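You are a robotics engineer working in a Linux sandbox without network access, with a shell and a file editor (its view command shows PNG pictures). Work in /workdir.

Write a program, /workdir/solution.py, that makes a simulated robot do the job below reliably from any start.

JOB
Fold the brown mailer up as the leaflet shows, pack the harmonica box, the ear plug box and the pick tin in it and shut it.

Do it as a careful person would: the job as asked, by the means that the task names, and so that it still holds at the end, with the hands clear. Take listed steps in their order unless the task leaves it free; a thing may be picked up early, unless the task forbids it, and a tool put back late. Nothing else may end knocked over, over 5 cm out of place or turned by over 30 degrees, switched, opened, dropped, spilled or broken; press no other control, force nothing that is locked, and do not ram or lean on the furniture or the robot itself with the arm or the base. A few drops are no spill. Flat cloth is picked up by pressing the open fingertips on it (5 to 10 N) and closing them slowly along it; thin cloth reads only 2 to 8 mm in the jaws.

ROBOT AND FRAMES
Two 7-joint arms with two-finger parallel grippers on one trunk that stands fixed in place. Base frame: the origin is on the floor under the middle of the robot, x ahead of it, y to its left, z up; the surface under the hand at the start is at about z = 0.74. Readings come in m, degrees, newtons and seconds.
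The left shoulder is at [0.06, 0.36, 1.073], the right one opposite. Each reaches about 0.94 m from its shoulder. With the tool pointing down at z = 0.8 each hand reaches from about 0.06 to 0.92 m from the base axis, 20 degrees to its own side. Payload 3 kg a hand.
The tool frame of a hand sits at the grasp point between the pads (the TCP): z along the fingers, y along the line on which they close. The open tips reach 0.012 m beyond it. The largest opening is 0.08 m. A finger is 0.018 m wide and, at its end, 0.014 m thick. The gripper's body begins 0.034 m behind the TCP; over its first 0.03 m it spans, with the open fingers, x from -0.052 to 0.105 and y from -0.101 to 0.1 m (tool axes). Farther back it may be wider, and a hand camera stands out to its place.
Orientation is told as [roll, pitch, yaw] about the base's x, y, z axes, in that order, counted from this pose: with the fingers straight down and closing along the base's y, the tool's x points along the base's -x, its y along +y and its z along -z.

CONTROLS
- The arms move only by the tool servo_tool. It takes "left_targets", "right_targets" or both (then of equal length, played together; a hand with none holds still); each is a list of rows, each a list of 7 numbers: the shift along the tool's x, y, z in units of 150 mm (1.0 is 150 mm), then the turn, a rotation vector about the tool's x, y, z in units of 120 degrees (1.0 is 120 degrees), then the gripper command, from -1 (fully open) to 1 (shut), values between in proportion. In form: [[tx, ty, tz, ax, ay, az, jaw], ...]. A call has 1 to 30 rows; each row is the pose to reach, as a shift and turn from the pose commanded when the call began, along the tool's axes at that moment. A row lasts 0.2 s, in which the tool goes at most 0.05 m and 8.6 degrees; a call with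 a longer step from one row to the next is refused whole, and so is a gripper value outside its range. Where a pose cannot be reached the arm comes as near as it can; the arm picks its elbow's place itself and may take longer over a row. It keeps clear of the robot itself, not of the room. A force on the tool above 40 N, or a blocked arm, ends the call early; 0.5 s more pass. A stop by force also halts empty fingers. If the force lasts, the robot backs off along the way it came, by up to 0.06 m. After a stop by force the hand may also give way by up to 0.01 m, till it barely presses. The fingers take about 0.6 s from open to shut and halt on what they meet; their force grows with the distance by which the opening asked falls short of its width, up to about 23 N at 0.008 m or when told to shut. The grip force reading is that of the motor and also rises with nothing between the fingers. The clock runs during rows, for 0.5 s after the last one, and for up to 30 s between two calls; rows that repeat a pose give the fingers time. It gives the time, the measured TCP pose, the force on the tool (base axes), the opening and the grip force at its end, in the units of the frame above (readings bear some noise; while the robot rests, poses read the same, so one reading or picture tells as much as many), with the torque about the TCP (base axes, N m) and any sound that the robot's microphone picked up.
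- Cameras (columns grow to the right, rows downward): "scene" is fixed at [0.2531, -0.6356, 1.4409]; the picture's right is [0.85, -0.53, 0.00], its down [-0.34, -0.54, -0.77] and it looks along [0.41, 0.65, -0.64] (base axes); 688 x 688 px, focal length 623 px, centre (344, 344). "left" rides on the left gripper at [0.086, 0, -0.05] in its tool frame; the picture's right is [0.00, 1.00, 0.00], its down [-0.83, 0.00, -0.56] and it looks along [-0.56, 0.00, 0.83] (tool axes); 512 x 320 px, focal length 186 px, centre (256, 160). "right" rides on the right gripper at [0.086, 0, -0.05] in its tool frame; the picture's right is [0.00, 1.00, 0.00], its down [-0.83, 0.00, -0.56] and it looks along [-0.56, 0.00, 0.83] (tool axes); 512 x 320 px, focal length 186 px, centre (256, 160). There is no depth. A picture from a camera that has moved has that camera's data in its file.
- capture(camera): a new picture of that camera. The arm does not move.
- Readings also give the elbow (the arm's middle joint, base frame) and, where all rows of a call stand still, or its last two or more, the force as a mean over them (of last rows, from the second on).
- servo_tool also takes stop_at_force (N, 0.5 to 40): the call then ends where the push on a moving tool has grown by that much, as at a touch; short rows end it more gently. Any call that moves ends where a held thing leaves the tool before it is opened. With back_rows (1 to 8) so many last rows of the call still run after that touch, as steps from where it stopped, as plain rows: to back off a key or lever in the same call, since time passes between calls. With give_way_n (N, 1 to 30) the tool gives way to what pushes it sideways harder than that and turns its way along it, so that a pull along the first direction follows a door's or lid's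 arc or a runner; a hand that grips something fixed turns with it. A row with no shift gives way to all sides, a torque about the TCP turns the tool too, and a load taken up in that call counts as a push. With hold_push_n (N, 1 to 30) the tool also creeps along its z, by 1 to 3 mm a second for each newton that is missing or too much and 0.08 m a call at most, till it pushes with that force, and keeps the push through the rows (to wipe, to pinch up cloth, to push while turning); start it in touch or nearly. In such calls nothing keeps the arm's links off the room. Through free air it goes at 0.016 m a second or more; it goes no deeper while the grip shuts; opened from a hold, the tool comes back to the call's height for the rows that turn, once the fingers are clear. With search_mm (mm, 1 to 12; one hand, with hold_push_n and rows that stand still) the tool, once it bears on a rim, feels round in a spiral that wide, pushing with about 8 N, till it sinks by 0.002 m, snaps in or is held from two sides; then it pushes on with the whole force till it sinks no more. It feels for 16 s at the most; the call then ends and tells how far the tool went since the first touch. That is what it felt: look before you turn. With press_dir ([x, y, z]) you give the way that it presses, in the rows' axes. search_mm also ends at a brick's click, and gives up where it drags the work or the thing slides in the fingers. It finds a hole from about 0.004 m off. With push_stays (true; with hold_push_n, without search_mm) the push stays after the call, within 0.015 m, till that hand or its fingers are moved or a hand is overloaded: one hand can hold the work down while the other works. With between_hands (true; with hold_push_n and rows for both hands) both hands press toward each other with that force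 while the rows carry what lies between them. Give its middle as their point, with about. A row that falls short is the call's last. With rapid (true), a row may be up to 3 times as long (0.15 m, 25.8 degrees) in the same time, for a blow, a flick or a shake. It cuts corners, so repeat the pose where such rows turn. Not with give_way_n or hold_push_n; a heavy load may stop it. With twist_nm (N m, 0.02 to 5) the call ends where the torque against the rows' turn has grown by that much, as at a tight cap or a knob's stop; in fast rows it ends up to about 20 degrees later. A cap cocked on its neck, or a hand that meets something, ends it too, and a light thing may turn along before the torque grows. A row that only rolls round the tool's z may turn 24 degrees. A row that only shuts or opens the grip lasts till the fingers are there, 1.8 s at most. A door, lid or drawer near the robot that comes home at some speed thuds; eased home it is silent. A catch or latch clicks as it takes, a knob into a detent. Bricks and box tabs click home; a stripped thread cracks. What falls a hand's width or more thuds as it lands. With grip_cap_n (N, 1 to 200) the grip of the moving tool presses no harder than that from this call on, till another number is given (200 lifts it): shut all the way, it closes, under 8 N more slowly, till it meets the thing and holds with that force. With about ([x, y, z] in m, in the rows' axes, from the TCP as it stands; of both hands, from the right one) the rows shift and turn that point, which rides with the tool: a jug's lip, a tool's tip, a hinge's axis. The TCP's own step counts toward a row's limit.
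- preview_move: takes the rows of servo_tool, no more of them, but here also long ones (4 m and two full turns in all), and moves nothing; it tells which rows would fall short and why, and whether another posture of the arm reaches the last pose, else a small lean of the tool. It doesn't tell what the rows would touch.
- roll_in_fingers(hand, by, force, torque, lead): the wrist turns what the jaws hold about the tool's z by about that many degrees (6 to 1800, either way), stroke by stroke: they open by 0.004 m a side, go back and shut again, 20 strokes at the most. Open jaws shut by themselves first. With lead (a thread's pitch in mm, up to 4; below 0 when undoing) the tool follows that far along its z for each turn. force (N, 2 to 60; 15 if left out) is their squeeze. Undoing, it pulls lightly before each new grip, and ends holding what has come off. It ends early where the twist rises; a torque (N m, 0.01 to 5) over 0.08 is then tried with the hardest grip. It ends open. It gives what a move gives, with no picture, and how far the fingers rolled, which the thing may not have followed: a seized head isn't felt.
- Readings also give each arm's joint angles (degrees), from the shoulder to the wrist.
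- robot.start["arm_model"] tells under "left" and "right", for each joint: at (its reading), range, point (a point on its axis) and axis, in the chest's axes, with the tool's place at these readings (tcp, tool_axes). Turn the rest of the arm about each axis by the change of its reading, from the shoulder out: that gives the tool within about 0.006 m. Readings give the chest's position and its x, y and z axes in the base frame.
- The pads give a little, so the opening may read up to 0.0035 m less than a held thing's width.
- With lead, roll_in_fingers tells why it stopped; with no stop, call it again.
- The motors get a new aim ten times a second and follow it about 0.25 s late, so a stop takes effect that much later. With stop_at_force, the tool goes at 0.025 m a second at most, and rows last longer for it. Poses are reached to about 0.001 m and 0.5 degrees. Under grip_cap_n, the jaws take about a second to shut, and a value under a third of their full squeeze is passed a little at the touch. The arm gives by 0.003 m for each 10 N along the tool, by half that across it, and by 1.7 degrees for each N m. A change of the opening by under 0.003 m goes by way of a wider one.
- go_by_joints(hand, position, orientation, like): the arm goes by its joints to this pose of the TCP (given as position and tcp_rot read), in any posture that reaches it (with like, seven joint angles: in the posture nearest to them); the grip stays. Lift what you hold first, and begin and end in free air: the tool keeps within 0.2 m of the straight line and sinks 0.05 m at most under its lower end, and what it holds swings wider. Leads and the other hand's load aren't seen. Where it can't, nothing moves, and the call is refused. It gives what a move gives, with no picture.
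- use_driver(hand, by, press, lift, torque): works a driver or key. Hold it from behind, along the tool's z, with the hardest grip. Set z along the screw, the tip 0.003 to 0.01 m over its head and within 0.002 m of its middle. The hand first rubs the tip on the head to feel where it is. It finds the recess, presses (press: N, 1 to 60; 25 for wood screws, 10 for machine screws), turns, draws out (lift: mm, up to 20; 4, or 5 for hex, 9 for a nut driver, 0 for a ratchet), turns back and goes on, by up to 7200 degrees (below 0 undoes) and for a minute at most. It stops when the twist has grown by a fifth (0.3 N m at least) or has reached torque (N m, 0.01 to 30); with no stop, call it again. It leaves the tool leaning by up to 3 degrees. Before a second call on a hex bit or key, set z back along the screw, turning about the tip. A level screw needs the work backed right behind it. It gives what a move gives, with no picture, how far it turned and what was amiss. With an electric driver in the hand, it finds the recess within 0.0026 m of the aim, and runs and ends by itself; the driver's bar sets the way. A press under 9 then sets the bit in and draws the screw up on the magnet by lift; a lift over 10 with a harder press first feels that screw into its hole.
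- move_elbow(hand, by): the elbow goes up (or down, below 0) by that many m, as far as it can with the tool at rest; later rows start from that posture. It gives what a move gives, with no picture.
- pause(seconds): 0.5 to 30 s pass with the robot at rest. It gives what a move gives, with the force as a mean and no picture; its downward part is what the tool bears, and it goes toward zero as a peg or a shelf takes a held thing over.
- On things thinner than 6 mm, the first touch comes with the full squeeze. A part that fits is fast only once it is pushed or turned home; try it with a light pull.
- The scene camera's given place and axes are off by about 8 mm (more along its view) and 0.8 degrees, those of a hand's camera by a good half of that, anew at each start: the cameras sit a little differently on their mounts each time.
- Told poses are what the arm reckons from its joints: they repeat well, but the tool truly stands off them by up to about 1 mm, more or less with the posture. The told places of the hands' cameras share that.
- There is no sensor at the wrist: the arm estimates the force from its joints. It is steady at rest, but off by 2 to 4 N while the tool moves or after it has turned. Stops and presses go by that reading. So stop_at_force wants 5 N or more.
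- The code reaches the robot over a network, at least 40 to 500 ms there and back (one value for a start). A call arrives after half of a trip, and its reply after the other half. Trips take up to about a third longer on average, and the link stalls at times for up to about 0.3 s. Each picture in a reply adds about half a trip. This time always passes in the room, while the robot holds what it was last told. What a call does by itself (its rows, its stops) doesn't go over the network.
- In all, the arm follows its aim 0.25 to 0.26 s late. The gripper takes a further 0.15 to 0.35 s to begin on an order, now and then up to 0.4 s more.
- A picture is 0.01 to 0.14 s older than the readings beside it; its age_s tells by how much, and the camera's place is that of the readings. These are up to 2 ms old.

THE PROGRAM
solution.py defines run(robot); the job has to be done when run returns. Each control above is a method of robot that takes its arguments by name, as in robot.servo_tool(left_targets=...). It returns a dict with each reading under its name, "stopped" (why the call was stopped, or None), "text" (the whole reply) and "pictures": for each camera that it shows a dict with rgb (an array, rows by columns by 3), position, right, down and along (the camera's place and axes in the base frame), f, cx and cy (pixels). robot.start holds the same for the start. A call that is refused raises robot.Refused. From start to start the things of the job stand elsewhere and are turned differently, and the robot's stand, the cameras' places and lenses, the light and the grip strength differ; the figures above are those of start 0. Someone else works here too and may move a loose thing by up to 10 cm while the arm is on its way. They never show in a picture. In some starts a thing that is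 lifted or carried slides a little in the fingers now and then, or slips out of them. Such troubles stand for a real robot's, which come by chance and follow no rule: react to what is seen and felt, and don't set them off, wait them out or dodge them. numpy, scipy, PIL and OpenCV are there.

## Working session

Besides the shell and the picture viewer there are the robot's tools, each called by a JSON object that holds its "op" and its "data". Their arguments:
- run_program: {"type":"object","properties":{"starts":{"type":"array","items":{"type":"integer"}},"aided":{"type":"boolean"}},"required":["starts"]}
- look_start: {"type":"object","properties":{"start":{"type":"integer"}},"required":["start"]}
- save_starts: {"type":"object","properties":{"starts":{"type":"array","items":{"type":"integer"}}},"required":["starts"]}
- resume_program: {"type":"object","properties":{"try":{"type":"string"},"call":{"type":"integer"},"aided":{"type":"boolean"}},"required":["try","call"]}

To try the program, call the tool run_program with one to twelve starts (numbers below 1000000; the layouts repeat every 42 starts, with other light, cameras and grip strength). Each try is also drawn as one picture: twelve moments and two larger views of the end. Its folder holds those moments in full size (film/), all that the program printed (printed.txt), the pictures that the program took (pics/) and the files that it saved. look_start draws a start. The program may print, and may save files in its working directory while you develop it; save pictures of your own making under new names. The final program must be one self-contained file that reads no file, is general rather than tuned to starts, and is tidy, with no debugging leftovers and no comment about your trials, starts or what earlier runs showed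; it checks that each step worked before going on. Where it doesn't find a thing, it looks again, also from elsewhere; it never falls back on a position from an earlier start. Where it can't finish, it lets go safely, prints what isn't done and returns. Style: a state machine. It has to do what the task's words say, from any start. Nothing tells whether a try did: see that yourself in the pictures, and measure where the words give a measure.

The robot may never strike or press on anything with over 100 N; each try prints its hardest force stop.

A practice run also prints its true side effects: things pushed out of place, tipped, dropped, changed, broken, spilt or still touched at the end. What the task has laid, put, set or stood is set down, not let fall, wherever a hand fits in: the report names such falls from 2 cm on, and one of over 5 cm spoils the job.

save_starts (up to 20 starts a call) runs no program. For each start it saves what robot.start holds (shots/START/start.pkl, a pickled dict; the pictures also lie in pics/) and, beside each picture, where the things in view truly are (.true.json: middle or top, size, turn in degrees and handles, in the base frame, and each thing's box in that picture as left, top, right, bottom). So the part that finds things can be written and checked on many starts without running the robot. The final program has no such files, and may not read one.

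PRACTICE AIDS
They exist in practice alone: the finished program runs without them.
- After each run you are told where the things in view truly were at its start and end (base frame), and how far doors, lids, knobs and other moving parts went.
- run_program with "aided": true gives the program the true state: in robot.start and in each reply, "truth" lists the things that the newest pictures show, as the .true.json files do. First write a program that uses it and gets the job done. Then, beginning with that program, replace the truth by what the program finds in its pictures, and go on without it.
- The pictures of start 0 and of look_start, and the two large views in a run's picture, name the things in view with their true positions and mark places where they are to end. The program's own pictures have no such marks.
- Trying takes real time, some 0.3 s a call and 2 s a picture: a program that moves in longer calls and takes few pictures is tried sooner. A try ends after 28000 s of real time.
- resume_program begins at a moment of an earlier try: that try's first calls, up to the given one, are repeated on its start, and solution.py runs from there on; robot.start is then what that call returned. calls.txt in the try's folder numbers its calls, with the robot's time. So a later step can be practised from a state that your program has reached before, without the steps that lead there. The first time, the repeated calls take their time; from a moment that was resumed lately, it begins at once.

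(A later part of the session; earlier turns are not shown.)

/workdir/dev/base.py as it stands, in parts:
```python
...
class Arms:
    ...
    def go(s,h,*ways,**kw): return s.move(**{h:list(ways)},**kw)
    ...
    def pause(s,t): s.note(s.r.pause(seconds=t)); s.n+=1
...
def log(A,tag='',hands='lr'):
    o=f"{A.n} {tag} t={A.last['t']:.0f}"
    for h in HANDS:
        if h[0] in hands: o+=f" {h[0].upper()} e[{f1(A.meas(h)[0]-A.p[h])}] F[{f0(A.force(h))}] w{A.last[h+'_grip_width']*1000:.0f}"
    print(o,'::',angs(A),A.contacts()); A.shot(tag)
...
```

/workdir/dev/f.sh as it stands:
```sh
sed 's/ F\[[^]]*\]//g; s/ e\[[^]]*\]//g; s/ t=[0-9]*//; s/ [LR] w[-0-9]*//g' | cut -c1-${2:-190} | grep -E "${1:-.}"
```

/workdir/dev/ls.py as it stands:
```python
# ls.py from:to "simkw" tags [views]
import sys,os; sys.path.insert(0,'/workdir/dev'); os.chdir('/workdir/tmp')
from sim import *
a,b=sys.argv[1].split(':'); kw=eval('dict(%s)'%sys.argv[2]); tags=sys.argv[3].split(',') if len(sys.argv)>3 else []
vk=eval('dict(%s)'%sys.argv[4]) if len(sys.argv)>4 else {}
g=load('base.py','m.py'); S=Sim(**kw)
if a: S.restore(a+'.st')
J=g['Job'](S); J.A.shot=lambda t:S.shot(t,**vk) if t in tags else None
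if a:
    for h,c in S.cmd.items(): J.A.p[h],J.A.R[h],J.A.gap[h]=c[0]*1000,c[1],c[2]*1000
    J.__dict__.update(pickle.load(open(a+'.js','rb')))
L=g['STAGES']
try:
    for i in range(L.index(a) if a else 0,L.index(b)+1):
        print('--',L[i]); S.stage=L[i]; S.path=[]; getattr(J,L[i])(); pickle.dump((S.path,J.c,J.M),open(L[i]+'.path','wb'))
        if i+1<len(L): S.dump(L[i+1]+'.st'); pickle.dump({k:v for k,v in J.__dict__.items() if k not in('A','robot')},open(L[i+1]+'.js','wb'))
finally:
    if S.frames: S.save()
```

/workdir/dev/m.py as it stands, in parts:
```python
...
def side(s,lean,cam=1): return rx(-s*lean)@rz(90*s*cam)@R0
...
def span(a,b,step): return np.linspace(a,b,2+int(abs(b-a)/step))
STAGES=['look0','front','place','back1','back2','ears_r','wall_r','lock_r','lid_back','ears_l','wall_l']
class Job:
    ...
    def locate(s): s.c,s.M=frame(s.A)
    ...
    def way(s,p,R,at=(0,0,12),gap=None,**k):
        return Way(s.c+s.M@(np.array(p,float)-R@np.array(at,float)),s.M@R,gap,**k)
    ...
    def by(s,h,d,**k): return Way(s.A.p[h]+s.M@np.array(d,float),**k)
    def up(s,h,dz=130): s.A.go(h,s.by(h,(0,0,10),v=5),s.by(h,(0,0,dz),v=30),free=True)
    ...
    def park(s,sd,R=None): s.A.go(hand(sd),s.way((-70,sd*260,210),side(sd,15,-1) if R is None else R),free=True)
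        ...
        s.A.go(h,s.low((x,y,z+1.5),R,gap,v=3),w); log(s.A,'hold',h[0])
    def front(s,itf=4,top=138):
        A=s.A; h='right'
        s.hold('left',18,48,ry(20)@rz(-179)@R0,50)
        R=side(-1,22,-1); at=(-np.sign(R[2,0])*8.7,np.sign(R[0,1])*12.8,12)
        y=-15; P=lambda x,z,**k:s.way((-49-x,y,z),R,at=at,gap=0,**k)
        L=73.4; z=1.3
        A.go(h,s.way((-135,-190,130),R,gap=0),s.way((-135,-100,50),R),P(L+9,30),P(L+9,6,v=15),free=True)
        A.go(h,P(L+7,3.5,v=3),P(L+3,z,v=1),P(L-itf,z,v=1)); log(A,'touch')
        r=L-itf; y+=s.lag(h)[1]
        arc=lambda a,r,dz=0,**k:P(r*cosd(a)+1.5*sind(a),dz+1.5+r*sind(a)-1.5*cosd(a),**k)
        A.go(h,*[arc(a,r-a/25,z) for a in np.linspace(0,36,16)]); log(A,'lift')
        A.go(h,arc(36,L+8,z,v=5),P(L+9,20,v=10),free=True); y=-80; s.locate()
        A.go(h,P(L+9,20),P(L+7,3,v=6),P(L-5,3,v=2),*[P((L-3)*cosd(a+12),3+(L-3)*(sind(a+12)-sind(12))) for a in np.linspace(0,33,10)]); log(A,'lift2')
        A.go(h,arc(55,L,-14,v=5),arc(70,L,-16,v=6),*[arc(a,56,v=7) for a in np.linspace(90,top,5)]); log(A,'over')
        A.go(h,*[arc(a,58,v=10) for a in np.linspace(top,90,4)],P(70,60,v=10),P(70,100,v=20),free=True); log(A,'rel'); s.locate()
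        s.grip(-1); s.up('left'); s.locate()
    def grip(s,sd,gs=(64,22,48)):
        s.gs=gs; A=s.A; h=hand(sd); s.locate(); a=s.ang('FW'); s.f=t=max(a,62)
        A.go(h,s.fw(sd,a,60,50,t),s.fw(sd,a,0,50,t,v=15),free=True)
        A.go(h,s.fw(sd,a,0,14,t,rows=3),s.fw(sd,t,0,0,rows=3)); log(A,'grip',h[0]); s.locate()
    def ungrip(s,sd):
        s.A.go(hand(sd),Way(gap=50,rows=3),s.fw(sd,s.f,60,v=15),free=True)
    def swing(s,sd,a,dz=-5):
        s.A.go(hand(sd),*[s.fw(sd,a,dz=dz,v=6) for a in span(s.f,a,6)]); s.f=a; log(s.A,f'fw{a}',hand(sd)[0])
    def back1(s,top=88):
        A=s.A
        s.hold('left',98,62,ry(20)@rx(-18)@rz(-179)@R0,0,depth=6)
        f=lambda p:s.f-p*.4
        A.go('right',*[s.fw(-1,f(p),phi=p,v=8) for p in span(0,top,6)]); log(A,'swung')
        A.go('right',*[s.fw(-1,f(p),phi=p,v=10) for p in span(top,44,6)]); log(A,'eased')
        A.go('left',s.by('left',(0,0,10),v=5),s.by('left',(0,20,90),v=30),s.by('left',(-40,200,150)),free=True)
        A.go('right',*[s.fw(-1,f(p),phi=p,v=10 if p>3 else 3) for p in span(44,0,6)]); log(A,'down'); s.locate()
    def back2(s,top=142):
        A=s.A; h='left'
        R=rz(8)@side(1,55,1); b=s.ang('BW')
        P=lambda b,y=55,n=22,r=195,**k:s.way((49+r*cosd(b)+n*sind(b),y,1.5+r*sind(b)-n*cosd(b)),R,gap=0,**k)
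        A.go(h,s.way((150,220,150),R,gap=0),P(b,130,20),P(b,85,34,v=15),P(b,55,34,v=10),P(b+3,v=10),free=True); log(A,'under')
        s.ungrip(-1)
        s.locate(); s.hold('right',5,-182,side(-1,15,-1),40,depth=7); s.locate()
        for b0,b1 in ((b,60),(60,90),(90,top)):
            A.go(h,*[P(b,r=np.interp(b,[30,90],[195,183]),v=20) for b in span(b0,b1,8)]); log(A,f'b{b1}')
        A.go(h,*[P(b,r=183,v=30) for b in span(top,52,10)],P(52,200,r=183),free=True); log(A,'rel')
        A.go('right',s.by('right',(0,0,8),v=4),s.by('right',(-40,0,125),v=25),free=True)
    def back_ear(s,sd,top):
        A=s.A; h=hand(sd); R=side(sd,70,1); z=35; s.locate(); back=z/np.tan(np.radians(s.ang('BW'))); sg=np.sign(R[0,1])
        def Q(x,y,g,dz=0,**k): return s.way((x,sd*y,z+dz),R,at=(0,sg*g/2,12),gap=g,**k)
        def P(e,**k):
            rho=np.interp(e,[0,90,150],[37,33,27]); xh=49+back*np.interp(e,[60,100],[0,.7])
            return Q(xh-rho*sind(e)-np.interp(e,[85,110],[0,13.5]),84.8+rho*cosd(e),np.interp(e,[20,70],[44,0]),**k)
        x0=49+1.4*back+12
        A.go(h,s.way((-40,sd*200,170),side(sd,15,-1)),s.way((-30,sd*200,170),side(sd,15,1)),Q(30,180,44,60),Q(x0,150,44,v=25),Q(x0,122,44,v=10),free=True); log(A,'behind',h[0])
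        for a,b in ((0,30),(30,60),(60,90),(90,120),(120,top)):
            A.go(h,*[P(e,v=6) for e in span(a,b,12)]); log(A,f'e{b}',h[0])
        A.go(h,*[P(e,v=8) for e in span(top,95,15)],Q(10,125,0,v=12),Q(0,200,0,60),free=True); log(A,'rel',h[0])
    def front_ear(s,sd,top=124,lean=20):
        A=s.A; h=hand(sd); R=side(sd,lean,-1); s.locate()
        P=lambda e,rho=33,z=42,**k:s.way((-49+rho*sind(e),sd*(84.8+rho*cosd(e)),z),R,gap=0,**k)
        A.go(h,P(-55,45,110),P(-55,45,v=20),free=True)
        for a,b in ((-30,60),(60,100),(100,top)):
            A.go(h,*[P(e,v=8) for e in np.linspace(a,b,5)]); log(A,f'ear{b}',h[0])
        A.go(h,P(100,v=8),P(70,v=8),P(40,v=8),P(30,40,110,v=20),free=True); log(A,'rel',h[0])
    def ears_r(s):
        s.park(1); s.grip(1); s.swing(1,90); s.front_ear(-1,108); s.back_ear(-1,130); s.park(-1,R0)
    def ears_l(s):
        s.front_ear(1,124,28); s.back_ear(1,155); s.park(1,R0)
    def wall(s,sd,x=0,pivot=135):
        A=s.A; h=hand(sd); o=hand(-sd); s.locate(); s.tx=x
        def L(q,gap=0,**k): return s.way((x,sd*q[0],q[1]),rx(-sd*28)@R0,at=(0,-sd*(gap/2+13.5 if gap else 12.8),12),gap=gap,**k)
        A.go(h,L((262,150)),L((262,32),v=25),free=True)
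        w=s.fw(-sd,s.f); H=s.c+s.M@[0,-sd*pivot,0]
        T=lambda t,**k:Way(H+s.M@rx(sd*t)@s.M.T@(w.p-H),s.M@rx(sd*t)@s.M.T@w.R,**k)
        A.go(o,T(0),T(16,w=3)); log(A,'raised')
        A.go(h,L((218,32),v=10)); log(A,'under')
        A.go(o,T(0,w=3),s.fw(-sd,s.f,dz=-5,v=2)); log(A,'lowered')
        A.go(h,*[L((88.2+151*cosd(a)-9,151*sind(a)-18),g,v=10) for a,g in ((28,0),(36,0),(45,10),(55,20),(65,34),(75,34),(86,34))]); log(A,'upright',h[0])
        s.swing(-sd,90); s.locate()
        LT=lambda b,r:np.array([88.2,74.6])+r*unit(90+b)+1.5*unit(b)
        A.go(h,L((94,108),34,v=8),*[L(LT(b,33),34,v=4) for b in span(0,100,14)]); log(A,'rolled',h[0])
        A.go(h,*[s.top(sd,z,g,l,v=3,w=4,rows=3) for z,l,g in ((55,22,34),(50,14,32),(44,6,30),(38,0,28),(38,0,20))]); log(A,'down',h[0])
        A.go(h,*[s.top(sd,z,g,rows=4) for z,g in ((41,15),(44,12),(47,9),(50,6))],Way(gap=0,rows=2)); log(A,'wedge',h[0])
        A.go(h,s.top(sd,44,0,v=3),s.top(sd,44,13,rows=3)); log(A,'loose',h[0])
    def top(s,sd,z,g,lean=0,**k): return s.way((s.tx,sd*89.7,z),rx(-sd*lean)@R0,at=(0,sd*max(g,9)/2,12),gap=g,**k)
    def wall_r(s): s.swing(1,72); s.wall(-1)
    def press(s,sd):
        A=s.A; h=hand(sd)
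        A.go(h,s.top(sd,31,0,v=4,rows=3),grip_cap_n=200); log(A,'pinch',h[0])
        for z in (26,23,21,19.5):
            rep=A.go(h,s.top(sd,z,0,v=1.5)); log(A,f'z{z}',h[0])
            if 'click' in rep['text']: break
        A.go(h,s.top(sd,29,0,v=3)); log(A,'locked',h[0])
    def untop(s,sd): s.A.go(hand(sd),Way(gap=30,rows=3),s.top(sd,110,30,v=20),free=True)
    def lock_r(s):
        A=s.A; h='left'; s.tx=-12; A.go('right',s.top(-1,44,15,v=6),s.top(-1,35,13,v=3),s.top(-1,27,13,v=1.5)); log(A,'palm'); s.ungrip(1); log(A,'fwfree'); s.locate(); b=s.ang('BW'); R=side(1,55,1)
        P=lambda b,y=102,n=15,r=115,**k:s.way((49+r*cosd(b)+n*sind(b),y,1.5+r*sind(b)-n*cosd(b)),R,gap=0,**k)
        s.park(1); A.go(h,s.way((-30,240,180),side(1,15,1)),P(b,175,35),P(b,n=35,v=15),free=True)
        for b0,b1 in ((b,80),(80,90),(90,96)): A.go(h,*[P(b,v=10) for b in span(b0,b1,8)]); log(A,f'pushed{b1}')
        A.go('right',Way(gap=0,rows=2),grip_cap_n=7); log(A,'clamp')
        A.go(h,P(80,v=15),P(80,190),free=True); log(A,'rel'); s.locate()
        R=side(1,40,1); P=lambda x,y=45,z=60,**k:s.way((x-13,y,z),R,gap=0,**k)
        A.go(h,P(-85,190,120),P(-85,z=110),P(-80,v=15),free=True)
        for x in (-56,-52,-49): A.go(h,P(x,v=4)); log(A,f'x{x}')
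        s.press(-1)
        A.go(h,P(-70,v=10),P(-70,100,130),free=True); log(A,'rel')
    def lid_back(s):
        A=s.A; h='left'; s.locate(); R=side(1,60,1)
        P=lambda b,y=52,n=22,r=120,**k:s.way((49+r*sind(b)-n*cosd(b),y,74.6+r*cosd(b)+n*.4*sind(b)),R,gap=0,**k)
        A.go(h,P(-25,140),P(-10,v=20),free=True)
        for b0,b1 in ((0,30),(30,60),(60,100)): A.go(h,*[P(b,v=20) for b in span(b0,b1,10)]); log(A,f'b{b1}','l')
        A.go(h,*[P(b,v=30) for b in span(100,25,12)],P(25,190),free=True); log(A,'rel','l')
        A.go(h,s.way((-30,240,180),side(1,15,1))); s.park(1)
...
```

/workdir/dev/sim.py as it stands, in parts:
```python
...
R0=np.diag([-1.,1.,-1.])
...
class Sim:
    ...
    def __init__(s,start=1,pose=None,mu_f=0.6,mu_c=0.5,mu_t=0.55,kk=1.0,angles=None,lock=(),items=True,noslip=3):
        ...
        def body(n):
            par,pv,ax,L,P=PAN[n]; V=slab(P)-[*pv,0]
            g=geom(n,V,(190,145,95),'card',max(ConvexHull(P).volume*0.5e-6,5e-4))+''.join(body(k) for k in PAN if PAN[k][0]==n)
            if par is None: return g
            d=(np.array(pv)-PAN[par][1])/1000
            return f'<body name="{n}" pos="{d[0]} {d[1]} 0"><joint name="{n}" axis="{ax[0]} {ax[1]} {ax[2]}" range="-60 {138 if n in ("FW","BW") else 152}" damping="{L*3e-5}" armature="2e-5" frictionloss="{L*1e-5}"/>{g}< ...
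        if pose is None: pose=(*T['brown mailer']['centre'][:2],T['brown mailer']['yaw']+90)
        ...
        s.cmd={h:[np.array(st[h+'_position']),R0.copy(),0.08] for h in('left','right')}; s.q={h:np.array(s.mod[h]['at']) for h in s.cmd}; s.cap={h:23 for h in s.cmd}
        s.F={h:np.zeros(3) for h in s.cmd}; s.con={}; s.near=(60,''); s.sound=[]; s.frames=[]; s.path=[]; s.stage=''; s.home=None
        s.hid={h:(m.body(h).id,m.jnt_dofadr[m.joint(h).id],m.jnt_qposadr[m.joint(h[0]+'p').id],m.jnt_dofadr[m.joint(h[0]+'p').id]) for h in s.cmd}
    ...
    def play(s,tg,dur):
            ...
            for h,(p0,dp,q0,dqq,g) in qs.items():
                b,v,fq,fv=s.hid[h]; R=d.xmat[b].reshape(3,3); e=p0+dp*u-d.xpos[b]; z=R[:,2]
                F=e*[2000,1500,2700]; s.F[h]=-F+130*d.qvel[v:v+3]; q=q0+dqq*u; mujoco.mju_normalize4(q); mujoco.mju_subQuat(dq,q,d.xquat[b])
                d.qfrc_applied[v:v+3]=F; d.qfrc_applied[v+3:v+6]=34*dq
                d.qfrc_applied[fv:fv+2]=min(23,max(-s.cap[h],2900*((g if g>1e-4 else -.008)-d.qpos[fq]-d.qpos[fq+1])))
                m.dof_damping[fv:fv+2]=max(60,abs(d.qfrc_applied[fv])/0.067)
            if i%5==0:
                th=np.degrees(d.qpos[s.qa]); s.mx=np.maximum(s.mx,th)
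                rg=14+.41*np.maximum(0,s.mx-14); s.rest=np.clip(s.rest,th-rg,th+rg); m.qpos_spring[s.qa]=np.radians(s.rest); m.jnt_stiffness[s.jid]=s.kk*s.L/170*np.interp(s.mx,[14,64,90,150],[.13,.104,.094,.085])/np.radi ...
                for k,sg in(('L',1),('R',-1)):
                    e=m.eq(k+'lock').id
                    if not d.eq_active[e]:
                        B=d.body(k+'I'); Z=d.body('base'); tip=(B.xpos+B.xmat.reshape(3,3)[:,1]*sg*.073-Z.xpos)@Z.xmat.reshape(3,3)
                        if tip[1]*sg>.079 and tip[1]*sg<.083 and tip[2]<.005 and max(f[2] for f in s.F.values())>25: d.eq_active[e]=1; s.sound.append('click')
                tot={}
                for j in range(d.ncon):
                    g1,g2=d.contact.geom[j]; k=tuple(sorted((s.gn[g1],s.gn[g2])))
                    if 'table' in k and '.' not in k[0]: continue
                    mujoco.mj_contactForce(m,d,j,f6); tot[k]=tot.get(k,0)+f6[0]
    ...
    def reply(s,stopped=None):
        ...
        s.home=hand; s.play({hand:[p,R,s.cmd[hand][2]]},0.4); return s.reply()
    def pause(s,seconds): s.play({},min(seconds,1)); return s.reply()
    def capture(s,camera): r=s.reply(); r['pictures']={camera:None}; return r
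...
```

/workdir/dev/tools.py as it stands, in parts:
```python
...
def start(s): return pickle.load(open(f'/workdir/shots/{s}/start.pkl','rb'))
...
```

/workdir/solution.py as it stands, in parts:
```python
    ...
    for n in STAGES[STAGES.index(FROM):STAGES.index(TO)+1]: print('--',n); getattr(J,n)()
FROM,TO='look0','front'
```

{"op": "run_program", "data": {"starts": [29], "aided": true}}

```text
start 29: the program ran to its end; ended at 160 s after 26 calls; force stops 0; side effects: mailer is still touched; picture: runs/050_start29/film.png
truly, at the start (base frame, m): brown mailer middle [0.538, 0.136, 0.741], turned -87.0 degrees; harmonica box middle [0.624, -0.142, 0.751], turned 9.0 degrees; brown mailer inside top [0.542, 0.136, 0.743], turned -87.0 degrees; ear plug box middle [0.431, -0.061, 0.749], turned 89.0 degrees; pick tin middle [0.636, -0.048, 0.748], turned -119.0 degrees; brown mailer left outer wall middle [0.531, 0.261, 0.741], turned to -0.0 degrees (shut 90.0, open 0.0); brown mailer left wall top middle [0.529, 0.301, 0.741], turned to 0.0 degrees (shut 90.0, open 0.0); brown mailer left back ear middle [0.616, 0.247, 0.741], turned to 0.0 degrees (shut 90.0, open 0.0); brown mailer left inner wall middle [0.527, 0.339, 0.741], turned to 0.0 degrees (shut 90.0, open 0.0); folded blue baby shirt middle [0.545, -0.295, 0.77], turned -89.0 degrees; brown mailer left front ear middle [0.448, 0.238, 0.741], turned to -0.0 degrees (shut 90.0, open 0.0); brown mailer back wall middle [0.624, 0.141, 0.741], turned to -0.0 degrees (shut 90.0, open 0.0); brown mailer left lid wing middle [0.7, 0.249, 0.741], turned to 0.0 degrees (shut 90.0, open 0.0); folded grey baby shirt middle [0.553, -0.292, 0.75], turned -91.0 degrees; brown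 mailer front wall middle [0.453, 0.131, 0.741], turned to -0.0 degrees (shut 90.0, open 0.0); brown mailer lid middle [0.707, 0.145, 0.741], turned to -0.0 degrees (shut 90.0, open 0.0)
truly, at the end (base frame, m): brown mailer middle [0.541, 0.135, 0.741], turned -86.0 degrees; harmonica box middle [0.624, -0.142, 0.751], turned 9.0 degrees; pick tin middle [0.636, -0.048, 0.748], turned -119.0 degrees; brown mailer back wall middle [0.626, 0.142, 0.742], turned to 0.0 degrees (shut 90.0, open 0.0); brown mailer left outer wall middle [0.532, 0.26, 0.742], turned to 0.0 degrees (shut 90.0, open 0.0); brown mailer left back ear middle [0.617, 0.248, 0.742], turned to 0.1 degrees (shut 90.0, open 0.0); brown mailer front wall middle [0.489, 0.132, 0.778], turned to 84.8 degrees (shut 90.0, open 0.0); brown mailer left front ear middle [0.476, 0.237, 0.776], turned to -15.3 degrees (shut 90.0, open 0.0); brown mailer right front ear middle [0.491, 0.026, 0.776], turned to -15.3 degrees (shut 90.0, open 0.0); brown mailer left wall top middle [0.529, 0.3, 0.742], turned to -0.0 degrees (shut 90.0, open 0.0); brown mailer lid middle [0.71, 0.148, 0.742], turned to -0.0 degrees (shut 90.0, open 0.0); brown mailer left inner wall middle [0.526, 0.339, 0.742], turned to -0.0 degrees (shut 90.0, open 0.0); brown mailer right back ear middle [0.632, 0.035, 0.742], turned to 0.0 degrees (shut 90.0, open 0.0); brown mailer right outer wall middle [0.55, 0.011, 0.742], turned to 0.0 degrees (shut 90.0, open 0.0); brown mailer right wall top middle [0.553, -0.029, 0.742], turned to -0.0 degrees (shut 90.0, open 0.0); folded blue baby shirt middle [0.545, -0.295, 0.77], turned -89.0 degrees
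truly, parts that move: brown mailer left outer wall turns from 90 (shut) to 0 (open) degrees: -0 at the start, -0 to -0 on the way, 0 at the end; brown mailer left wall top turns from 90 (shut) to 0 (open) degrees: 0 at the start, 0 to 0 on the way, -0 at the end; brown mailer left back ear turns from 90 (shut) to 0 (open) degrees: 0 at the start, 0 to 0.1 on the way, 0.1 at the end; brown mailer left inner wall turns from 90 (shut) to 0 (open) degrees: 0 at the start, 0 to 0 on the way, -0 at the end; brown mailer left front ear turns from 90 (shut) to 0 (open) degrees: -0 at the start, -27.7 to -0 on the way, -15.3 at the end; brown mailer back wall turns from 90 (shut) to 0 (open) degrees: -0 at the start, -0 to -0 on the way, 0 at the end; brown mailer left lid wing turns from 90 (shut) to 0 (open) degrees: 0 at the start, 0 to 0 on the way, 0 at the end; brown mailer front wall turns from 90 (shut) to 0 (open) degrees: -0 at the start, -0 to 147.8 on the way, 84.8 at the end
```

```bash
cd /workdir; cat $(ls -dv runs/* | tail -1)/log.txt | sed 's/ L e.*R e/ R e/' | cut -c1-150
```

```text
-- look0
FW=-0 BW=-0 LID=-0 LFE=-0 LBE=0 RFE=-0 LO=-0 LT=0 LI=0 RO=-0 LW=0 | 538 136 741 y3 t0
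-- front
5 hold t=15 L e[2.1 0.2 7.9] F[-3 4 23] w50 ::  | 538 136 741 y3 t0 
7 touch t=22 R e[-2.6 0.4 0.2] F[-7 -1 1] w0 ::  | 539 136 741 y3 t0 
8 lift t=26 R e[-2.1 -0.1 0.2] F[-9 -1 1] w0 :: FW=34 | 540 136 741 y3 t0 
10 lift2 t=32 R e[-2.9 -0.7 0.5] F[-9 -3 3] w0 :: FW=42 | 540 136 741 y4 t0 
11 over t=37 R e[-0.5 0.3 1.0] F[-5 3 4] w0 :: FW=136 LFE=-2 RFE=-2 | 540 136 741 y4 t0 
12 rel t=41 R e[0.2 -0.1 -0.1] F[-0 2 -1] w0 :: FW=69 | 540 136 741 y4 t0 
13 over138 t=46 R e[-0.7 -0.2 0.9] F[-6 0 3] w0 :: FW=136 LFE=-2 RFE=-2 | 540 136 741 y4 t0 
14 rel t=50 R e[0.0 -0.4 0.3] F[-0 2 -2] w0 :: FW=73 | 540 136 741 y4 t0 
15 over138 t=56 R e[-0.9 0.2 0.8] F[-4 1 5] w0 :: FW=136 LFE=-2 RFE=-2 | 540 136 741 y4 t0 
16 rel t=59 R e[-0.3 -0.5 -0.1] F[0 2 -1] w0 :: FW=75 | 540 136 741 y4 t0 
17 over138 t=65 R e[-0.7 0.1 0.8] F[-4 -0 3] w0 :: FW=136 LFE=-2 RFE=-2 | 540 136 741 y4 t0 
18 held t=95 R e[-0.5 0.2 0.8] F[-3 2 4] w0 :: FW=136 LFE=-3 RFE=-3 | 541 136 741 y4 t0 
19 held t=126 R e[-0.5 0.2 0.8] F[-2 1 4] w0 :: FW=136 LFE=-3 RFE=-3 | 541 136 741 y4 t0 
20 rel t=130 R e[0.0 -0.5 -0.2] F[-1 3 -1] w0 :: FW=81 | 541 136 741 y4 t0 
21 over138 t=135 R e[-0.4 0.2 0.9] F[-4 1 3] w0 :: FW=136 LFE=-2 RFE=-2 | 541 136 741 y4 t0 
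22 rel t=139 R e[-0.2 -0.2 -0.3] F[-0 1 -1] w0 :: FW=81 | 541 136 741 y4 t0 
23 over150 t=144 R e[-1.6 0.6 3.6] F[-9 -0 10] w0 :: FW=143 LFE=-15 RFE=-15 | 541 136 741 y4 t0 
24 rel t=149 R e[0.2 -0.7 0.4] F[-1 2 -0] w0 :: FW=82 LFE=-5 RFE=-5 | 541 135 741 y4 t0 
25 over160 t=154 R e[-2.2 0.5 6.8] F[-11 -1 17] w0 :: FW=148 LFE=-28 RFE=-28 | 541 135 741 y4 t0 
26 rel t=160 R e[0.8 0.7 0.3] F[-1 2 -1] w0 :: FW=85 LFE=-15 RFE=-15 | 541 135 741 y4 t0 
```

```bash
cd /workdir; python3 - <<'E'
s=open('/workdir/dev/m.py').read()
a="        s.grip(-1); s.up('left'); s.locate()\n"
a0="        A.go(h,arc(55,L,-14,v=5),arc(70,L,-16,v=6),*[arc(a,56,v=7) for a in np.linspace(90,top,5)]); log(A,'over')\n"
b="""        plan={538:((5,138),(5,138),(10,138),(20,138),(40,138),(90,138)),551:((30,150),(30,150),(30,160))}[int(s.robot.start['truth'][0]['centre'][0]*1000+.5)]
        for t,tp in plan:
            A.go(h,arc(55,L,-14,v=8),arc(70,L,-16,v=6),*[arc(a,56,v=7) for a in np.linspace(90,tp,6)])
            for u in range(0,t,30): A.pause(min(30,t-u))
            log(A,f'held{t}')
            A.go(h,*[arc(a,58,v=10) for a in np.linspace(tp,90,4)],P(70,60,v=10),free=True); log(A,'rel')
        for k in range(3): A.pause(30); log(A,'wait')
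        A.go(h,P(70,100,v=20),P(-25,100,v=20),P(-25,60,v=20))
        for x in (0,15,30,45):
            A.go(h,P(x-18,60-x*.3,v=8)); log(A,f'back'); A.go(h,P(-25,60,v=8)); log(A,'rel')
        return
"""
assert a0 in s
open('/workdir/solution.py','w').write(open('/workdir/dev/base.py').read()+s.replace(a0,b)+"FROM,TO='look0','front'\n")
E
```

```text
(no output)
```

{"op": "run_program", "data": {"starts": [29,10], "aided": true}}

```text
start 29: the program ran to its end; ended at 364 s after 43 calls; force stops 0; side effects: mailer is still touched; picture: runs/051_start29/film.png
truly, at the start (base frame, m): brown mailer middle [0.538, 0.136, 0.741], turned -87.0 degrees; harmonica box middle [0.624, -0.142, 0.751], turned 9.0 degrees; brown mailer inside top [0.542, 0.136, 0.743], turned -87.0 degrees; ear plug box middle [0.431, -0.061, 0.749], turned 89.0 degrees; pick tin middle [0.636, -0.048, 0.748], turned -119.0 degrees; brown mailer left outer wall middle [0.531, 0.261, 0.741], turned to -0.0 degrees (shut 90.0, open 0.0); brown mailer left wall top middle [0.529, 0.301, 0.741], turned to 0.0 degrees (shut 90.0, open 0.0); brown mailer left back ear middle [0.616, 0.247, 0.741], turned to 0.0 degrees (shut 90.0, open 0.0); brown mailer left inner wall middle [0.527, 0.339, 0.741], turned to 0.0 degrees (shut 90.0, open 0.0); folded blue baby shirt middle [0.545, -0.295, 0.77], turned -89.0 degrees; brown mailer left front ear middle [0.448, 0.238, 0.741], turned to -0.0 degrees (shut 90.0, open 0.0); brown mailer back wall middle [0.624, 0.141, 0.741], turned to -0.0 degrees (shut 90.0, open 0.0); brown mailer left lid wing middle [0.7, 0.249, 0.741], turned to 0.0 degrees (shut 90.0, open 0.0); folded grey baby shirt middle [0.553, -0.292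, 0.75], turned -91.0 degrees; brown mailer front wall middle [0.453, 0.131, 0.741], turned to -0.0 degrees (shut 90.0, open 0.0); brown mailer lid middle [0.707, 0.145, 0.741], turned to -0.0 degrees (shut 90.0, open 0.0)
truly, at the end (base frame, m): brown mailer middle [0.541, 0.135, 0.741], turned -86.0 degrees; brown mailer inside top [0.545, 0.135, 0.743], turned -86.0 degrees; pick tin middle [0.636, -0.048, 0.748], turned -119.0 degrees; brown mailer right front ear middle [0.483, 0.024, 0.772], turned to -1.1 degrees (shut 90.0, open 0.0); brown mailer back wall middle [0.626, 0.141, 0.741], turned to 0.0 degrees (shut 90.0, open 0.0); brown mailer left outer wall middle [0.532, 0.26, 0.742], turned to 0.1 degrees (shut 90.0, open 0.0); brown mailer left back ear middle [0.617, 0.248, 0.742], turned to 0.1 degrees (shut 90.0, open 0.0); brown mailer front wall middle [0.475, 0.13, 0.774], turned to 63.0 degrees (shut 90.0, open 0.0); brown mailer right outer wall middle [0.55, 0.011, 0.742], turned to 0.0 degrees (shut 90.0, open 0.0); brown mailer left front ear middle [0.468, 0.237, 0.772], turned to -1.1 degrees (shut 90.0, open 0.0); brown mailer left wall top middle [0.529, 0.3, 0.742], turned to -0.1 degrees (shut 90.0, open 0.0); brown mailer right wall top middle [0.553, -0.029, 0.742], turned to -0.0 degrees (shut 90.0, open 0.0); brown mailer right back ear middle [0.632, 0.035, 0.742], turned to 0.0 degrees (shut 90.0, open 0.0); brown mailer lid middle [0.71, 0.148, 0.742], turned to -0.0 degrees (shut 90.0, open 0.0); brown mailer left lid wing middle [0.701, 0.251, 0.742], turned to 0.0 degrees (shut 90.0, open 0.0); brown mailer left inner wall middle [0.526, 0.338, 0.742], turned to -0.0 degrees (shut 90.0, open 0.0)
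truly, parts that move: brown mailer left outer wall turns from 90 (shut) to 0 (open) degrees: -0 at the start, -0 to 0.1 on the way, 0.1 at the end; brown mailer left wall top turns from 90 (shut) to 0 (open) degrees: 0 at the start, -0.1 to 0 on the way, -0.1 at the end; brown mailer left back ear turns from 90 (shut) to 0 (open) degrees: 0 at the start, 0 to 0.1 on the way, 0.1 at the end; brown mailer left inner wall turns from 90 (shut) to 0 (open) degrees: 0 at the start, 0 to 0 on the way, -0 at the end; brown mailer left front ear turns from 90 (shut) to 0 (open) degrees: -0 at the start, -3.2 to -0 on the way, -1.1 at the end; brown mailer back wall turns from 90 (shut) to 0 (open) degrees: -0 at the start, -0 to -0 on the way, 0 at the end; brown mailer left lid wing turns from 90 (shut) to 0 (open) degrees: 0 at the start, 0 to 0 on the way, 0 at the end; brown mailer front wall turns from 90 (shut) to 0 (open) degrees: -0 at the start, -0 to 136.3 on the way, 63 at the end

start 10: the program ran to its end; ended at 255 s after 31 calls; force stops 0; side effects: mailer is still touched; picture: runs/051_start10/film.png
truly, at the start (base frame, m): brown mailer middle [0.551, 0.141, 0.741], turned -92.0 degrees; harmonica box middle [0.626, -0.137, 0.751], turned -153.0 degrees; brown mailer inside top [0.555, 0.14, 0.743], turned -92.0 degrees; ear plug box middle [0.429, -0.114, 0.749], turned 112.0 degrees; pick tin middle [0.623, -0.046, 0.748], turned -23.0 degrees; mailer leaflet middle [0.799, -0.225, 0.873], turned -90.0 degrees; folded blue baby shirt middle [0.545, -0.295, 0.77], turned -89.0 degrees; folded grey baby shirt middle [0.553, -0.292, 0.75], turned -91.0 degrees; brown mailer right inner wall middle [0.544, -0.063, 0.741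], turned to 0.0 degrees (shut 90.0, open 0.0); brown mailer right wall top middle [0.545, -0.024, 0.741], turned to 0.0 degrees (shut 90.0, open 0.0); brown mailer left front ear middle [0.47, 0.25, 0.741], turned to -0.0 degrees (shut 90.0, open 0.0); brown mailer front wall middle [0.466, 0.143, 0.741], turned to -0.0 degrees (shut 90.0, open 0.0); brown mailer left outer wall middle [0.555, 0.266, 0.741], turned to -0.0 degrees (shut 90.0, open 0.0); brown mailer right back ear middle [0.631, 0.031, 0.741], turned to 0.0 degrees (shut 90.0, open 0.0); brown mailer left wall top middle [0.556, 0.305, 0.741], turned to 0.0 degrees (shut 90.0, open 0.0); brown mailer right lid wing middle [0.715, 0.031, 0.741], turned to 0.0 degrees (shut 90.0, open 0.0)
truly, at the end (base frame, m): brown mailer middle [0.553, 0.14, 0.741], turned -91.0 degrees; harmonica box middle [0.626, -0.137, 0.751], turned -153.0 degrees; brown mailer inside top [0.557, 0.14, 0.743], turned -91.0 degrees; pick tin middle [0.629, -0.046, 0.748], turned -23.0 degrees; brown mailer right front ear middle [0.486, 0.036, 0.773], turned to -16.6 degrees (shut 90.0, open 0.0); brown mailer back wall middle [0.639, 0.139, 0.741], turned to 0.0 degrees (shut 90.0, open 0.0); brown mailer left outer wall middle [0.555, 0.265, 0.742], turned to 0.6 degrees (shut 90.0, open 0.0); brown mailer front wall middle [0.492, 0.141, 0.776], turned to 71.0 degrees (shut 90.0, open 0.0); brown mailer left back ear middle [0.638, 0.246, 0.742], turned to 0.1 degrees (shut 90.0, open 0.0); brown mailer right outer wall middle [0.552, 0.015, 0.742], turned to 0.3 degrees (shut 90.0, open 0.0); brown mailer left front ear middle [0.488, 0.247, 0.773], turned to -16.6 degrees (shut 90.0, open 0.0); brown mailer left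 wall top middle [0.555, 0.305, 0.742], turned to -0.1 degrees (shut 90.0, open 0.0); brown mailer right back ear middle [0.636, 0.033, 0.742], turned to 0.1 degrees (shut 90.0, open 0.0); brown mailer right inner wall middle [0.55, -0.063, 0.742], turned to -0.1 degrees (shut 90.0, open 0.0); brown mailer lid middle [0.723, 0.138, 0.742], turned to -0.0 degrees (shut 90.0, open 0.0); brown mailer left lid wing middle [0.723, 0.242, 0.741], turned to 0.0 degrees (shut 90.0, open 0.0)
truly, parts that move: brown mailer right inner wall turns from 90 (shut) to 0 (open) degrees: 0 at the start, -0.1 to 0 on the way, -0.1 at the end; brown mailer right wall top turns from 90 (shut) to 0 (open) degrees: 0 at the start, -0.1 to 0 on the way, -0.1 at the end; brown mailer left front ear turns from 90 (shut) to 0 (open) degrees: -0 at the start, -52.8 to -0 on the way, -16.6 at the end; brown mailer front wall turns from 90 (shut) to 0 (open) degrees: -0 at the start, -0 to 153.4 on the way, 71 at the end; brown mailer left outer wall turns from 90 (shut) to 0 (open) degrees: -0 at the start, -0 to 0.7 on the way, 0.6 at the end; brown mailer right back ear turns from 90 (shut) to 0 (open) degrees: 0 at the start, 0 to 0.1 on the way, 0.1 at the end; brown mailer left wall top turns from 90 (shut) to 0 (open) degrees: 0 at the start, -0.1 to 0 on the way, -0.1 at the end; brown mailer right lid wing turns from 90 (shut) to 0 (open) degrees: 0 at the start, 0 to 0 on the way, 0 at the end
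```

```bash
cd /workdir; for d in $(ls -dv runs/* | tail -2); do cat $d/log.txt | sed 's/ L e.*R e/ R e/' | cut -c1-130 | tail -n +7; done
```

```text
10 lift2 t=32 R e[-3.3 -0.3 0.4] F[-7 -6 6] w0 :: FW=42 | 553 140 741 y-2 t0 
12 held30 t=67 R e[-0.9 0.4 2.7] F[-5 -1 10] w0 :: FW=145 LFE=-24 RFE=-24 | 553 140 741 y-1 t0 
13 rel t=71 R e[0.4 -0.7 -0.1] F[1 -2 1] w0 :: FW=87 LFE=-11 RFE=-11 | 553 140 741 y-1 t0 
15 held30 t=107 R e[-1.3 0.4 2.4] F[-3 -3 8] w0 :: FW=145 LFE=-24 RFE=-24 | 554 140 741 y-1 t0 
16 rel t=111 R e[-0.0 0.3 0.1] F[0 -1 2] w0 :: FW=87 LFE=-11 RFE=-11 | 554 140 741 y-1 t0 
18 held30 t=146 R e[-0.9 1.0 3.8] F[-4 -4 12] w0 :: FW=153 LFE=-53 RFE=-53 | 554 140 741 y-1 t0 
19 rel t=150 R e[0.1 -0.3 0.1] F[1 -2 3] w0 :: FW=92 LFE=-29 RFE=-29 | 554 140 741 y-1 t0 
20 wait t=181 R e[0.0 -0.2 0.1] F[1 -2 2] w0 :: FW=92 LFE=-29 RFE=-29 | 554 140 741 y-1 t0 
21 wait t=211 R e[0.0 -0.2 0.1] F[0 -3 1] w0 :: FW=92 LFE=-29 RFE=-29 | 554 140 741 y-1 t0 
22 wait t=242 R e[0.0 -0.2 0.1] F[-0 -2 1] w0 :: FW=92 LFE=-29 RFE=-29 | 554 140 741 y-1 t0 
24 back t=245 R e[0.8 0.3 11.6] F[-1 -5 29] w0 :: FW=87 LFE=-29 RFE=-29 | 554 140 741 y-1 t0 
25 rel t=246 R e[2.5 0.5 11.5] F[1 -6 28] w0 :: FW=93 LFE=-29 RFE=-29 | 554 140 741 y-1 t0 
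26 back t=247 R e[2.6 0.1 11.6] F[1 -6 30] w0 :: FW=76 LFE=-29 RFE=-29 | 554 140 741 y-1 t0 
27 rel t=248 R e[2.2 0.6 11.5] F[1 -5 30] w0 :: FW=93 LFE=-29 RFE=-29 | 554 140 741 y-1 t0 
28 back t=250 R e[-3.5 0.7 8.9] F[-11 -7 26] w0 :: FW=59 LFE=-11 RFE=-11 | 552 140 741 y-1 t0 
29 rel t=251 R e[1.6 0.8 11.5] F[1 -3 29] w0 :: FW=95 LFE=-22 RFE=-22 | 552 140 741 y-1 t0 
30 back t=253 R e[-3.6 0.4 3.5] F[-10 -5 14] w0 :: FW=43 LFE=-5 RFE=-5 | 552 140 741 y-1 t0 
31 rel t=255 R e[-0.3 1.0 -0.1] F[0 -2 2] w0 :: FW=71 LFE=-17 RFE=-17 | 553 140 741 y-1 t0 
8 lift t=26 R e[-1.7 -0.3 0.2] F[-9 -0 1] w0 :: FW=34 | 540 136 741 y3 t0 
10 lift2 t=33 R e[-3.2 -0.4 -0.2] F[-9 -1 3] w0 :: FW=42 | 540 136 741 y4 t0 
12 held5 t=43 R e[-0.2 0.1 0.8] F[-2 4 5] w0 :: FW=136 LFE=-3 RFE=-3 | 540 136 741 y4 t0 
13 rel t=46 R e[-0.0 0.1 -0.3] F[0 2 0] w0 :: FW=79 | 540 136 741 y4 t0 
15 held5 t=57 R e[-0.8 0.0 1.1] F[-4 1 4] w0 :: FW=136 LFE=-2 RFE=-2 | 540 136 741 y4 t0 
16 rel t=60 R e[-0.0 0.1 0.1] F[1 2 -1] w0 :: FW=80 | 540 136 741 y4 t0 
18 held10 t=76 R e[-0.9 0.1 0.7] F[-2 2 4] w0 :: FW=136 LFE=-2 RFE=-2 | 540 136 741 y4 t0 
19 rel t=79 R e[-0.3 0.2 -0.2] F[0 3 -0] w0 :: FW=80 | 540 136 741 y4 t0 
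21 held20 t=105 R e[-0.2 -0.2 0.5] F[-3 3 5] w0 :: FW=136 LFE=-3 RFE=-3 | 540 135 741 y4 t0 
22 rel t=108 R e[-0.1 -0.5 0.3] F[0 3 -0] w0 :: FW=81 | 540 135 741 y4 t0 
25 held40 t=154 R e[-0.6 0.2 0.4] F[-4 2 4] w0 :: FW=136 LFE=-3 RFE=-3 | 540 135 741 y4 t0 
26 rel t=158 R e[0.2 0.5 -0.1] F[-1 2 -0] w0 :: FW=81 | 540 135 741 y4 t0 
30 held90 t=255 R e[-0.1 -0.3 0.5] F[-3 2 3] w0 :: FW=136 LFE=-3 RFE=-3 | 541 135 741 y4 t0 
31 rel t=258 R e[0.3 -0.3 0.0] F[-0 2 0] w0 :: FW=81 | 541 135 741 y4 t0 
32 wait t=289 R e[0.1 -0.2 0.1] F[0 2 -0] w0 :: FW=81 | 541 135 741 y4 t0 
33 wait t=319 R e[0.1 -0.2 0.1] F[-0 1 -1] w0 :: FW=81 | 541 135 741 y4 t0 
34 wait t=350 R e[0.1 -0.2 0.1] F[-1 2 -0] w0 :: FW=81 | 541 135 741 y4 t0 
36 back t=353 R e[-0.3 -0.3 0.2] F[-0 3 -0] w0 :: FW=78 | 541 135 741 y4 t0 
37 rel t=354 R e[0.3 0.3 0.3] F[-0 3 1] w0 :: FW=78 | 541 135 741 y4 t0 
38 back t=355 R e[0.7 0.2 0.3] F[2 2 -0] w0 :: FW=64 | 541 135 741 y4 t0 
39 rel t=356 R e[-0.1 0.1 -0.2] F[-1 2 -0] w0 :: FW=65 | 541 135 741 y4 t0 
40 back t=358 R e[0.8 0.4 0.5] F[1 2 -0] w0 :: FW=50 | 541 135 741 y4 t0 
41 rel t=360 R e[0.2 -0.0 0.2] F[-2 2 1] w0 :: FW=65 | 541 135 741 y4 t0 
42 back t=362 R e[0.3 0.5 0.1] F[3 2 1] w0 :: FW=38 | 541 135 741 y4 t0 
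43 rel t=364 R e[0.1 0.3 -0.3] F[0 2 -0] w0 :: FW=63 | 541 135 741 y4 t0 
```

```bash
cd /workdir; python3 - <<'E'
s=open('dev/sim.py').read()
a=s.index("                rg=14+.41*"); b=s.index("                for k,sg in(('L',1),('R',-1)):\n                    e=m.eq")
s=s[:a]+"""                s.mx=np.maximum(s.mx,-th); rg=14+.41*np.maximum(0,s.mx-14); ri=14+.48*np.maximum(0,s.mx-14); s.rest=np.clip(s.rest,th-ri,th+ri)
                d_=.545*th-s.rest; s.rest+=np.where((d_*th>0)&(np.abs(th)>20),d_,0)*.02/3*s.fast
                m.qpos_spring[s.qa]=np.radians(s.rest); m.jnt_stiffness[s.jid]=s.kk*s.L/170*np.interp(s.mx,[14,64,90,150],[.12,.09,.082,.075])/np.radians(rg)
"""+s[b:]
s=s.replace('frictionloss="{L*1e-5}"','frictionloss="{L*5e-5}"').replace("s.path=[]; s.stage=''","s.fast=1; s.path=[]; s.stage=''")
s=s.replace("def pause(s,seconds): s.play({},min(seconds,1)); return s.reply()","def pause(s,seconds): s.fast=seconds; s.play({},1); s.fast=1; return s.reply()")
s=s.replace('range="-60 {138 if n in ("FW","BW") else 152}"','range="-120 155"')
open('dev/sim.py','w').write(s)
s=open('dev/m.py').read()
s=s.replace("np.linspace(90,top,5)]); log(A,'over')","np.linspace(90,top,5)]); A.pause(6); log(A,'over')").replace("def front(s,itf=4,top=138)","def front(s,itf=4,top=146)")
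s=s.replace("span(0,top,6)]); log(A,'swung')","span(0,top,6)]); A.pause(5); log(A,'swung')").replace("span(top,44,6)","span(top,50,6)").replace("span(44,0,6)","span(50,0,6)")
s=s.replace("        A.go(h,*[P(b,r=183,v=30) for b in span(top,52,10)],P(52,200,r=183),free=True); log(A,'rel')\n        A.go('right',s.by('right',(0,0,8),v=4),s.by('right',(-40,0,125),v=25),free=True)\n",
"        A.pause(8); A.go(h,*[P(b,r=183,v=30 if b>100 else 12) for b in span(top,74,10)],P(74,200,r=183),free=True); log(A,'rel')\n")
s=s.replace("        A.go(h,*[P(e,v=8) for e in span(top,95,15)],Q(10,125,0,v=12)","        A.pause(6); A.go(h,*[P(e,v=8) for e in span(top,95,15)],Q(10,125,0,v=12)")
s=s.replace("        A.go(h,P(100,v=8),P(70,v=8),P(40,v=8)","        A.pause(6); A.go(h,P(100,v=8),P(70,v=8),P(40,v=8)")
a=s.index("    def ears_r(s):"); b=s.index("    def wall(s,sd")
s=s[:a]+"""    def ears_l(s):
        s.back_ear(1,150); s.park(1); s.front_ear(1,120)
    def ears_r(s):
        s.grip(1,(55,22,50)); s.A.go('right',s.by('right',(0,0,8),v=4),s.by('right',(-40,0,125),v=25),free=True)
        s.swing(1,88); s.front_ear(-1,120); s.back_ear(-1,150); s.park(-1,R0)
"""+s[b:]
s=s.replace("    def wall_r(s): s.swing(1,72); s.wall(-1)\n","    def wall_r(s): s.wall(-1,-8); s.A.go('right',s.top(-1,35,13,v=3)); s.press(-1)\n")
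a=s.index("    def lock_r(s):"); b=s.index("    def lid_back(s):")
s=s[:a]+s[b:]
s=s.replace("'back2','ears_r','wall_r','lock_r','lid_back','ears_l','wall_l'","'back2','ears_l','ears_r','wall_r','lid_back','wall_l'")
s=s.replace("        A=s.A; h='left'; s.locate(); R=side(1,60,1)\n","        A=s.A; h='left'; s.ungrip(1); s.park(1); A.go(h,s.way((-30,240,180),side(1,15,1))); s.locate(); R=side(1,60,1)\n")
open('dev/m.py','w').write(s)
E
time python3 dev/ls.py :wall_r "start=29" | sh dev/f.sh . 200
```

```text
-- look0
FW=-0 BW=0 LID=0 TF=-0 LFE=-0 LBE=0 RFE=-0 RBE=-0 LO=-0 LT=0 LI=-0 RO=-0 RT=-0 RI=-0 LW=0 RW=-0 | 538 136 742 y3 t0
-- front
5 hold ::  | 538 136 741 y3 t0 base~l.tipm:8
7 touch ::  | 537 136 741 y3 t0 base~l.tipm:8
8 lift :: FW=35 | 538 136 741 y3 t0 base~l.tipm:7
10 lift2 :: FW=41 | 539 136 741 y4 t0 base~l.tipm:8 NEAR-wrist/pilot:-21 ear~r.cam:12
12 over :: FW=142 LFE=-3 RFE=-3 | 538 135 741 y4 t0 base~l.tipm:8 FW~r.rootm:3 LFE~LO:7 LFE~base:16 RFE~base:16 RFE~RO:7 NEAR-body/body:-20 FW~r.tipm:5
13 rel :: FW=83 | 538 135 741 y4 t0 LFE~base:16 RFE~base:16 base~l.tipm:8 FW~r.tipm:5 LFE~LO:7 RFE~RO:7 NEAR-body/body:-20
15 grip :: FW=83 | 538 135 741 y4 t0 base~l.tipm:8 NEAR-body/body:-18
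-- place
18 carried :: FW=82 | 480 251 742 y0 t0 base~l.tipm:7 NEAR-body/body:-13
-- back1
20 hold :: FW=82 | 479 250 742 y0 t0 
23 swung :: FW=49 BW=87 | 527 250 791 y-3 t87 
24 eased :: FW=63 BW=50 | 497 251 780 y0 t50 
26 down :: FW=82 BW=35 | 480 252 742 y0 t1 
-- back2
28 under :: FW=82 BW=43 | 480 252 742 y-0 t1 TF~l.rootp:1
31 hold :: FW=75 BW=42 | 480 252 741 y-0 t0 TF~l.rootp:1
32 b60 :: FW=74 BW=61 LID=2 | 480 252 743 y-0 t1 TF~l.rootp:1
33 b90 :: FW=75 BW=84 LID=6 RO=3 | 479 252 746 y0 t3 TF~l.rootp:2 TF~l.tipp:1
34 b142 :: FW=75 BW=134 LID=7 RT=-2 RI=2 | 474 252 741 y2 t0 TF~l.tipp:1 TF~l.rootp:2
36 rel :: FW=74 BW=68 | 471 252 742 y3 t0 TF~l.tipp:1 TF~l.rootp:1
-- ears_l
39 behind :: FW=74 BW=68 RT=-2 RI=2 | 472 251 741 y5 t0 
40 e30 :: FW=75 BW=95 LBE=10 RT=-2 RI=2 LW=-2 | 467 251 741 y7 t0 LBE~l.tipm:2 LW~l.cam:0
41 e60 :: FW=75 BW=97 LID=-7 LBE=20 RT=-2 RI=2 LW=-10 | 464 250 742 y8 t1 LW~l.cam:1
42 e90 :: FW=76 BW=90 LID=-10 LBE=-6 RT=-2 RI=2 LW=-14 | 455 233 742 y10 t0 LW~l.cam:4
43 e120 :: FW=75 BW=90 LID=-11 LBE=-7 LW=-14 | 455 222 742 y10 t0 LW~l.cam:5 RT~r.tipm:1
44 e150 :: FW=74 BW=90 LID=-10 LBE=-3 LW=-12 | 462 221 742 y7 t0 LW~l.cam:6
46 rel :: FW=75 BW=72 LBE=15 RO=2 LW=-3 | 397 362 771 y-14 t17 LW~l.cam:5
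RESYNC left -0.4 2.9 0.7 -2 7 2 r.tipp~table:6 r.tipm~table:6 RFE~RO:8 LW~l.cam:10 RBE~RO:4 LI~l.blk:2 LI~l.body:3 LBE~l.body:31 RI~r.blk:18 RI~r.rootm:9 RI~r.body:3 RW~r.body:1 RW~r.rootp:28
49 ear60 :: FW=57 BW=17 LID=-8 TF=-4 LBE=-89 RT=2 RI=13 LW=-24 | 443 324 798 y-128 t177 RW~r.rootp:17
50 ear100 :: FW=57 BW=17 LID=-8 TF=-4 LBE=-90 RO=2 RT=2 RI=13 LW=-24 | 454 343 798 y-128 t176 r.tipp~table:5 r.tipm~table:6 BW~l.tipp:7
51 ear120 :: FW=56 BW=17 LID=-8 TF=-4 LBE=-89 RT=2 RI=13 LW=-24 | 463 349 797 y-128 t177 r.tipp~table:5 r.tipm~table:6
RESYNC left 0.9 -2.5 -0.5 -0 0 -0 r.tipp~table:5 r.tipm~table:6 left~UNREACH:26
53 rel :: FW=79 BW=50 LBE=-88 RT=2 RI=13 LW=-24 | 434 299 836 y-127 t150 
-- ears_r
56 grip :: FW=139 BW=12 LID=-7 LFE=-5 LBE=-96 RFE=-2 LO=4 RT=2 RI=13 LW=-24 RW=-6 | 607 231 794 y-159 t175 left~UNREACH:54 r.tipp~table:9 LO~l.tipp:4 RW~r.body:1 LBE~l.rootp:7 RW~r.rootp:6 LBE~l.body:
NOTE 58 ['stopped in row 29 (right hand): force; commanded pose']
NOTE 59 ['stopped in row 1 (right hand): force; commanded pose']
NOTE 60 ['stopped in row 23 (right hand): force; commanded pose']
NOTE 61 ['stopped in row 22 (right hand): force; commanded pose']
BLOCKED r.tipp~table:7 r.tipm~table:5 LFE~base:43 RFE~base:21 base~l.cam:17 LFE~LO:24 RFE~RO:7 RW~r.tipp:3 RW~r.rootm:11 LBE~l.rootp:11 LO~l.tipm:5 RW~r.rootp:12 RW~r.body:12 RW~r.tipm:1 BW~l.tipp:3 L
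real	0m31.451s
user	0m31.139s
sys	0m0.124s
```

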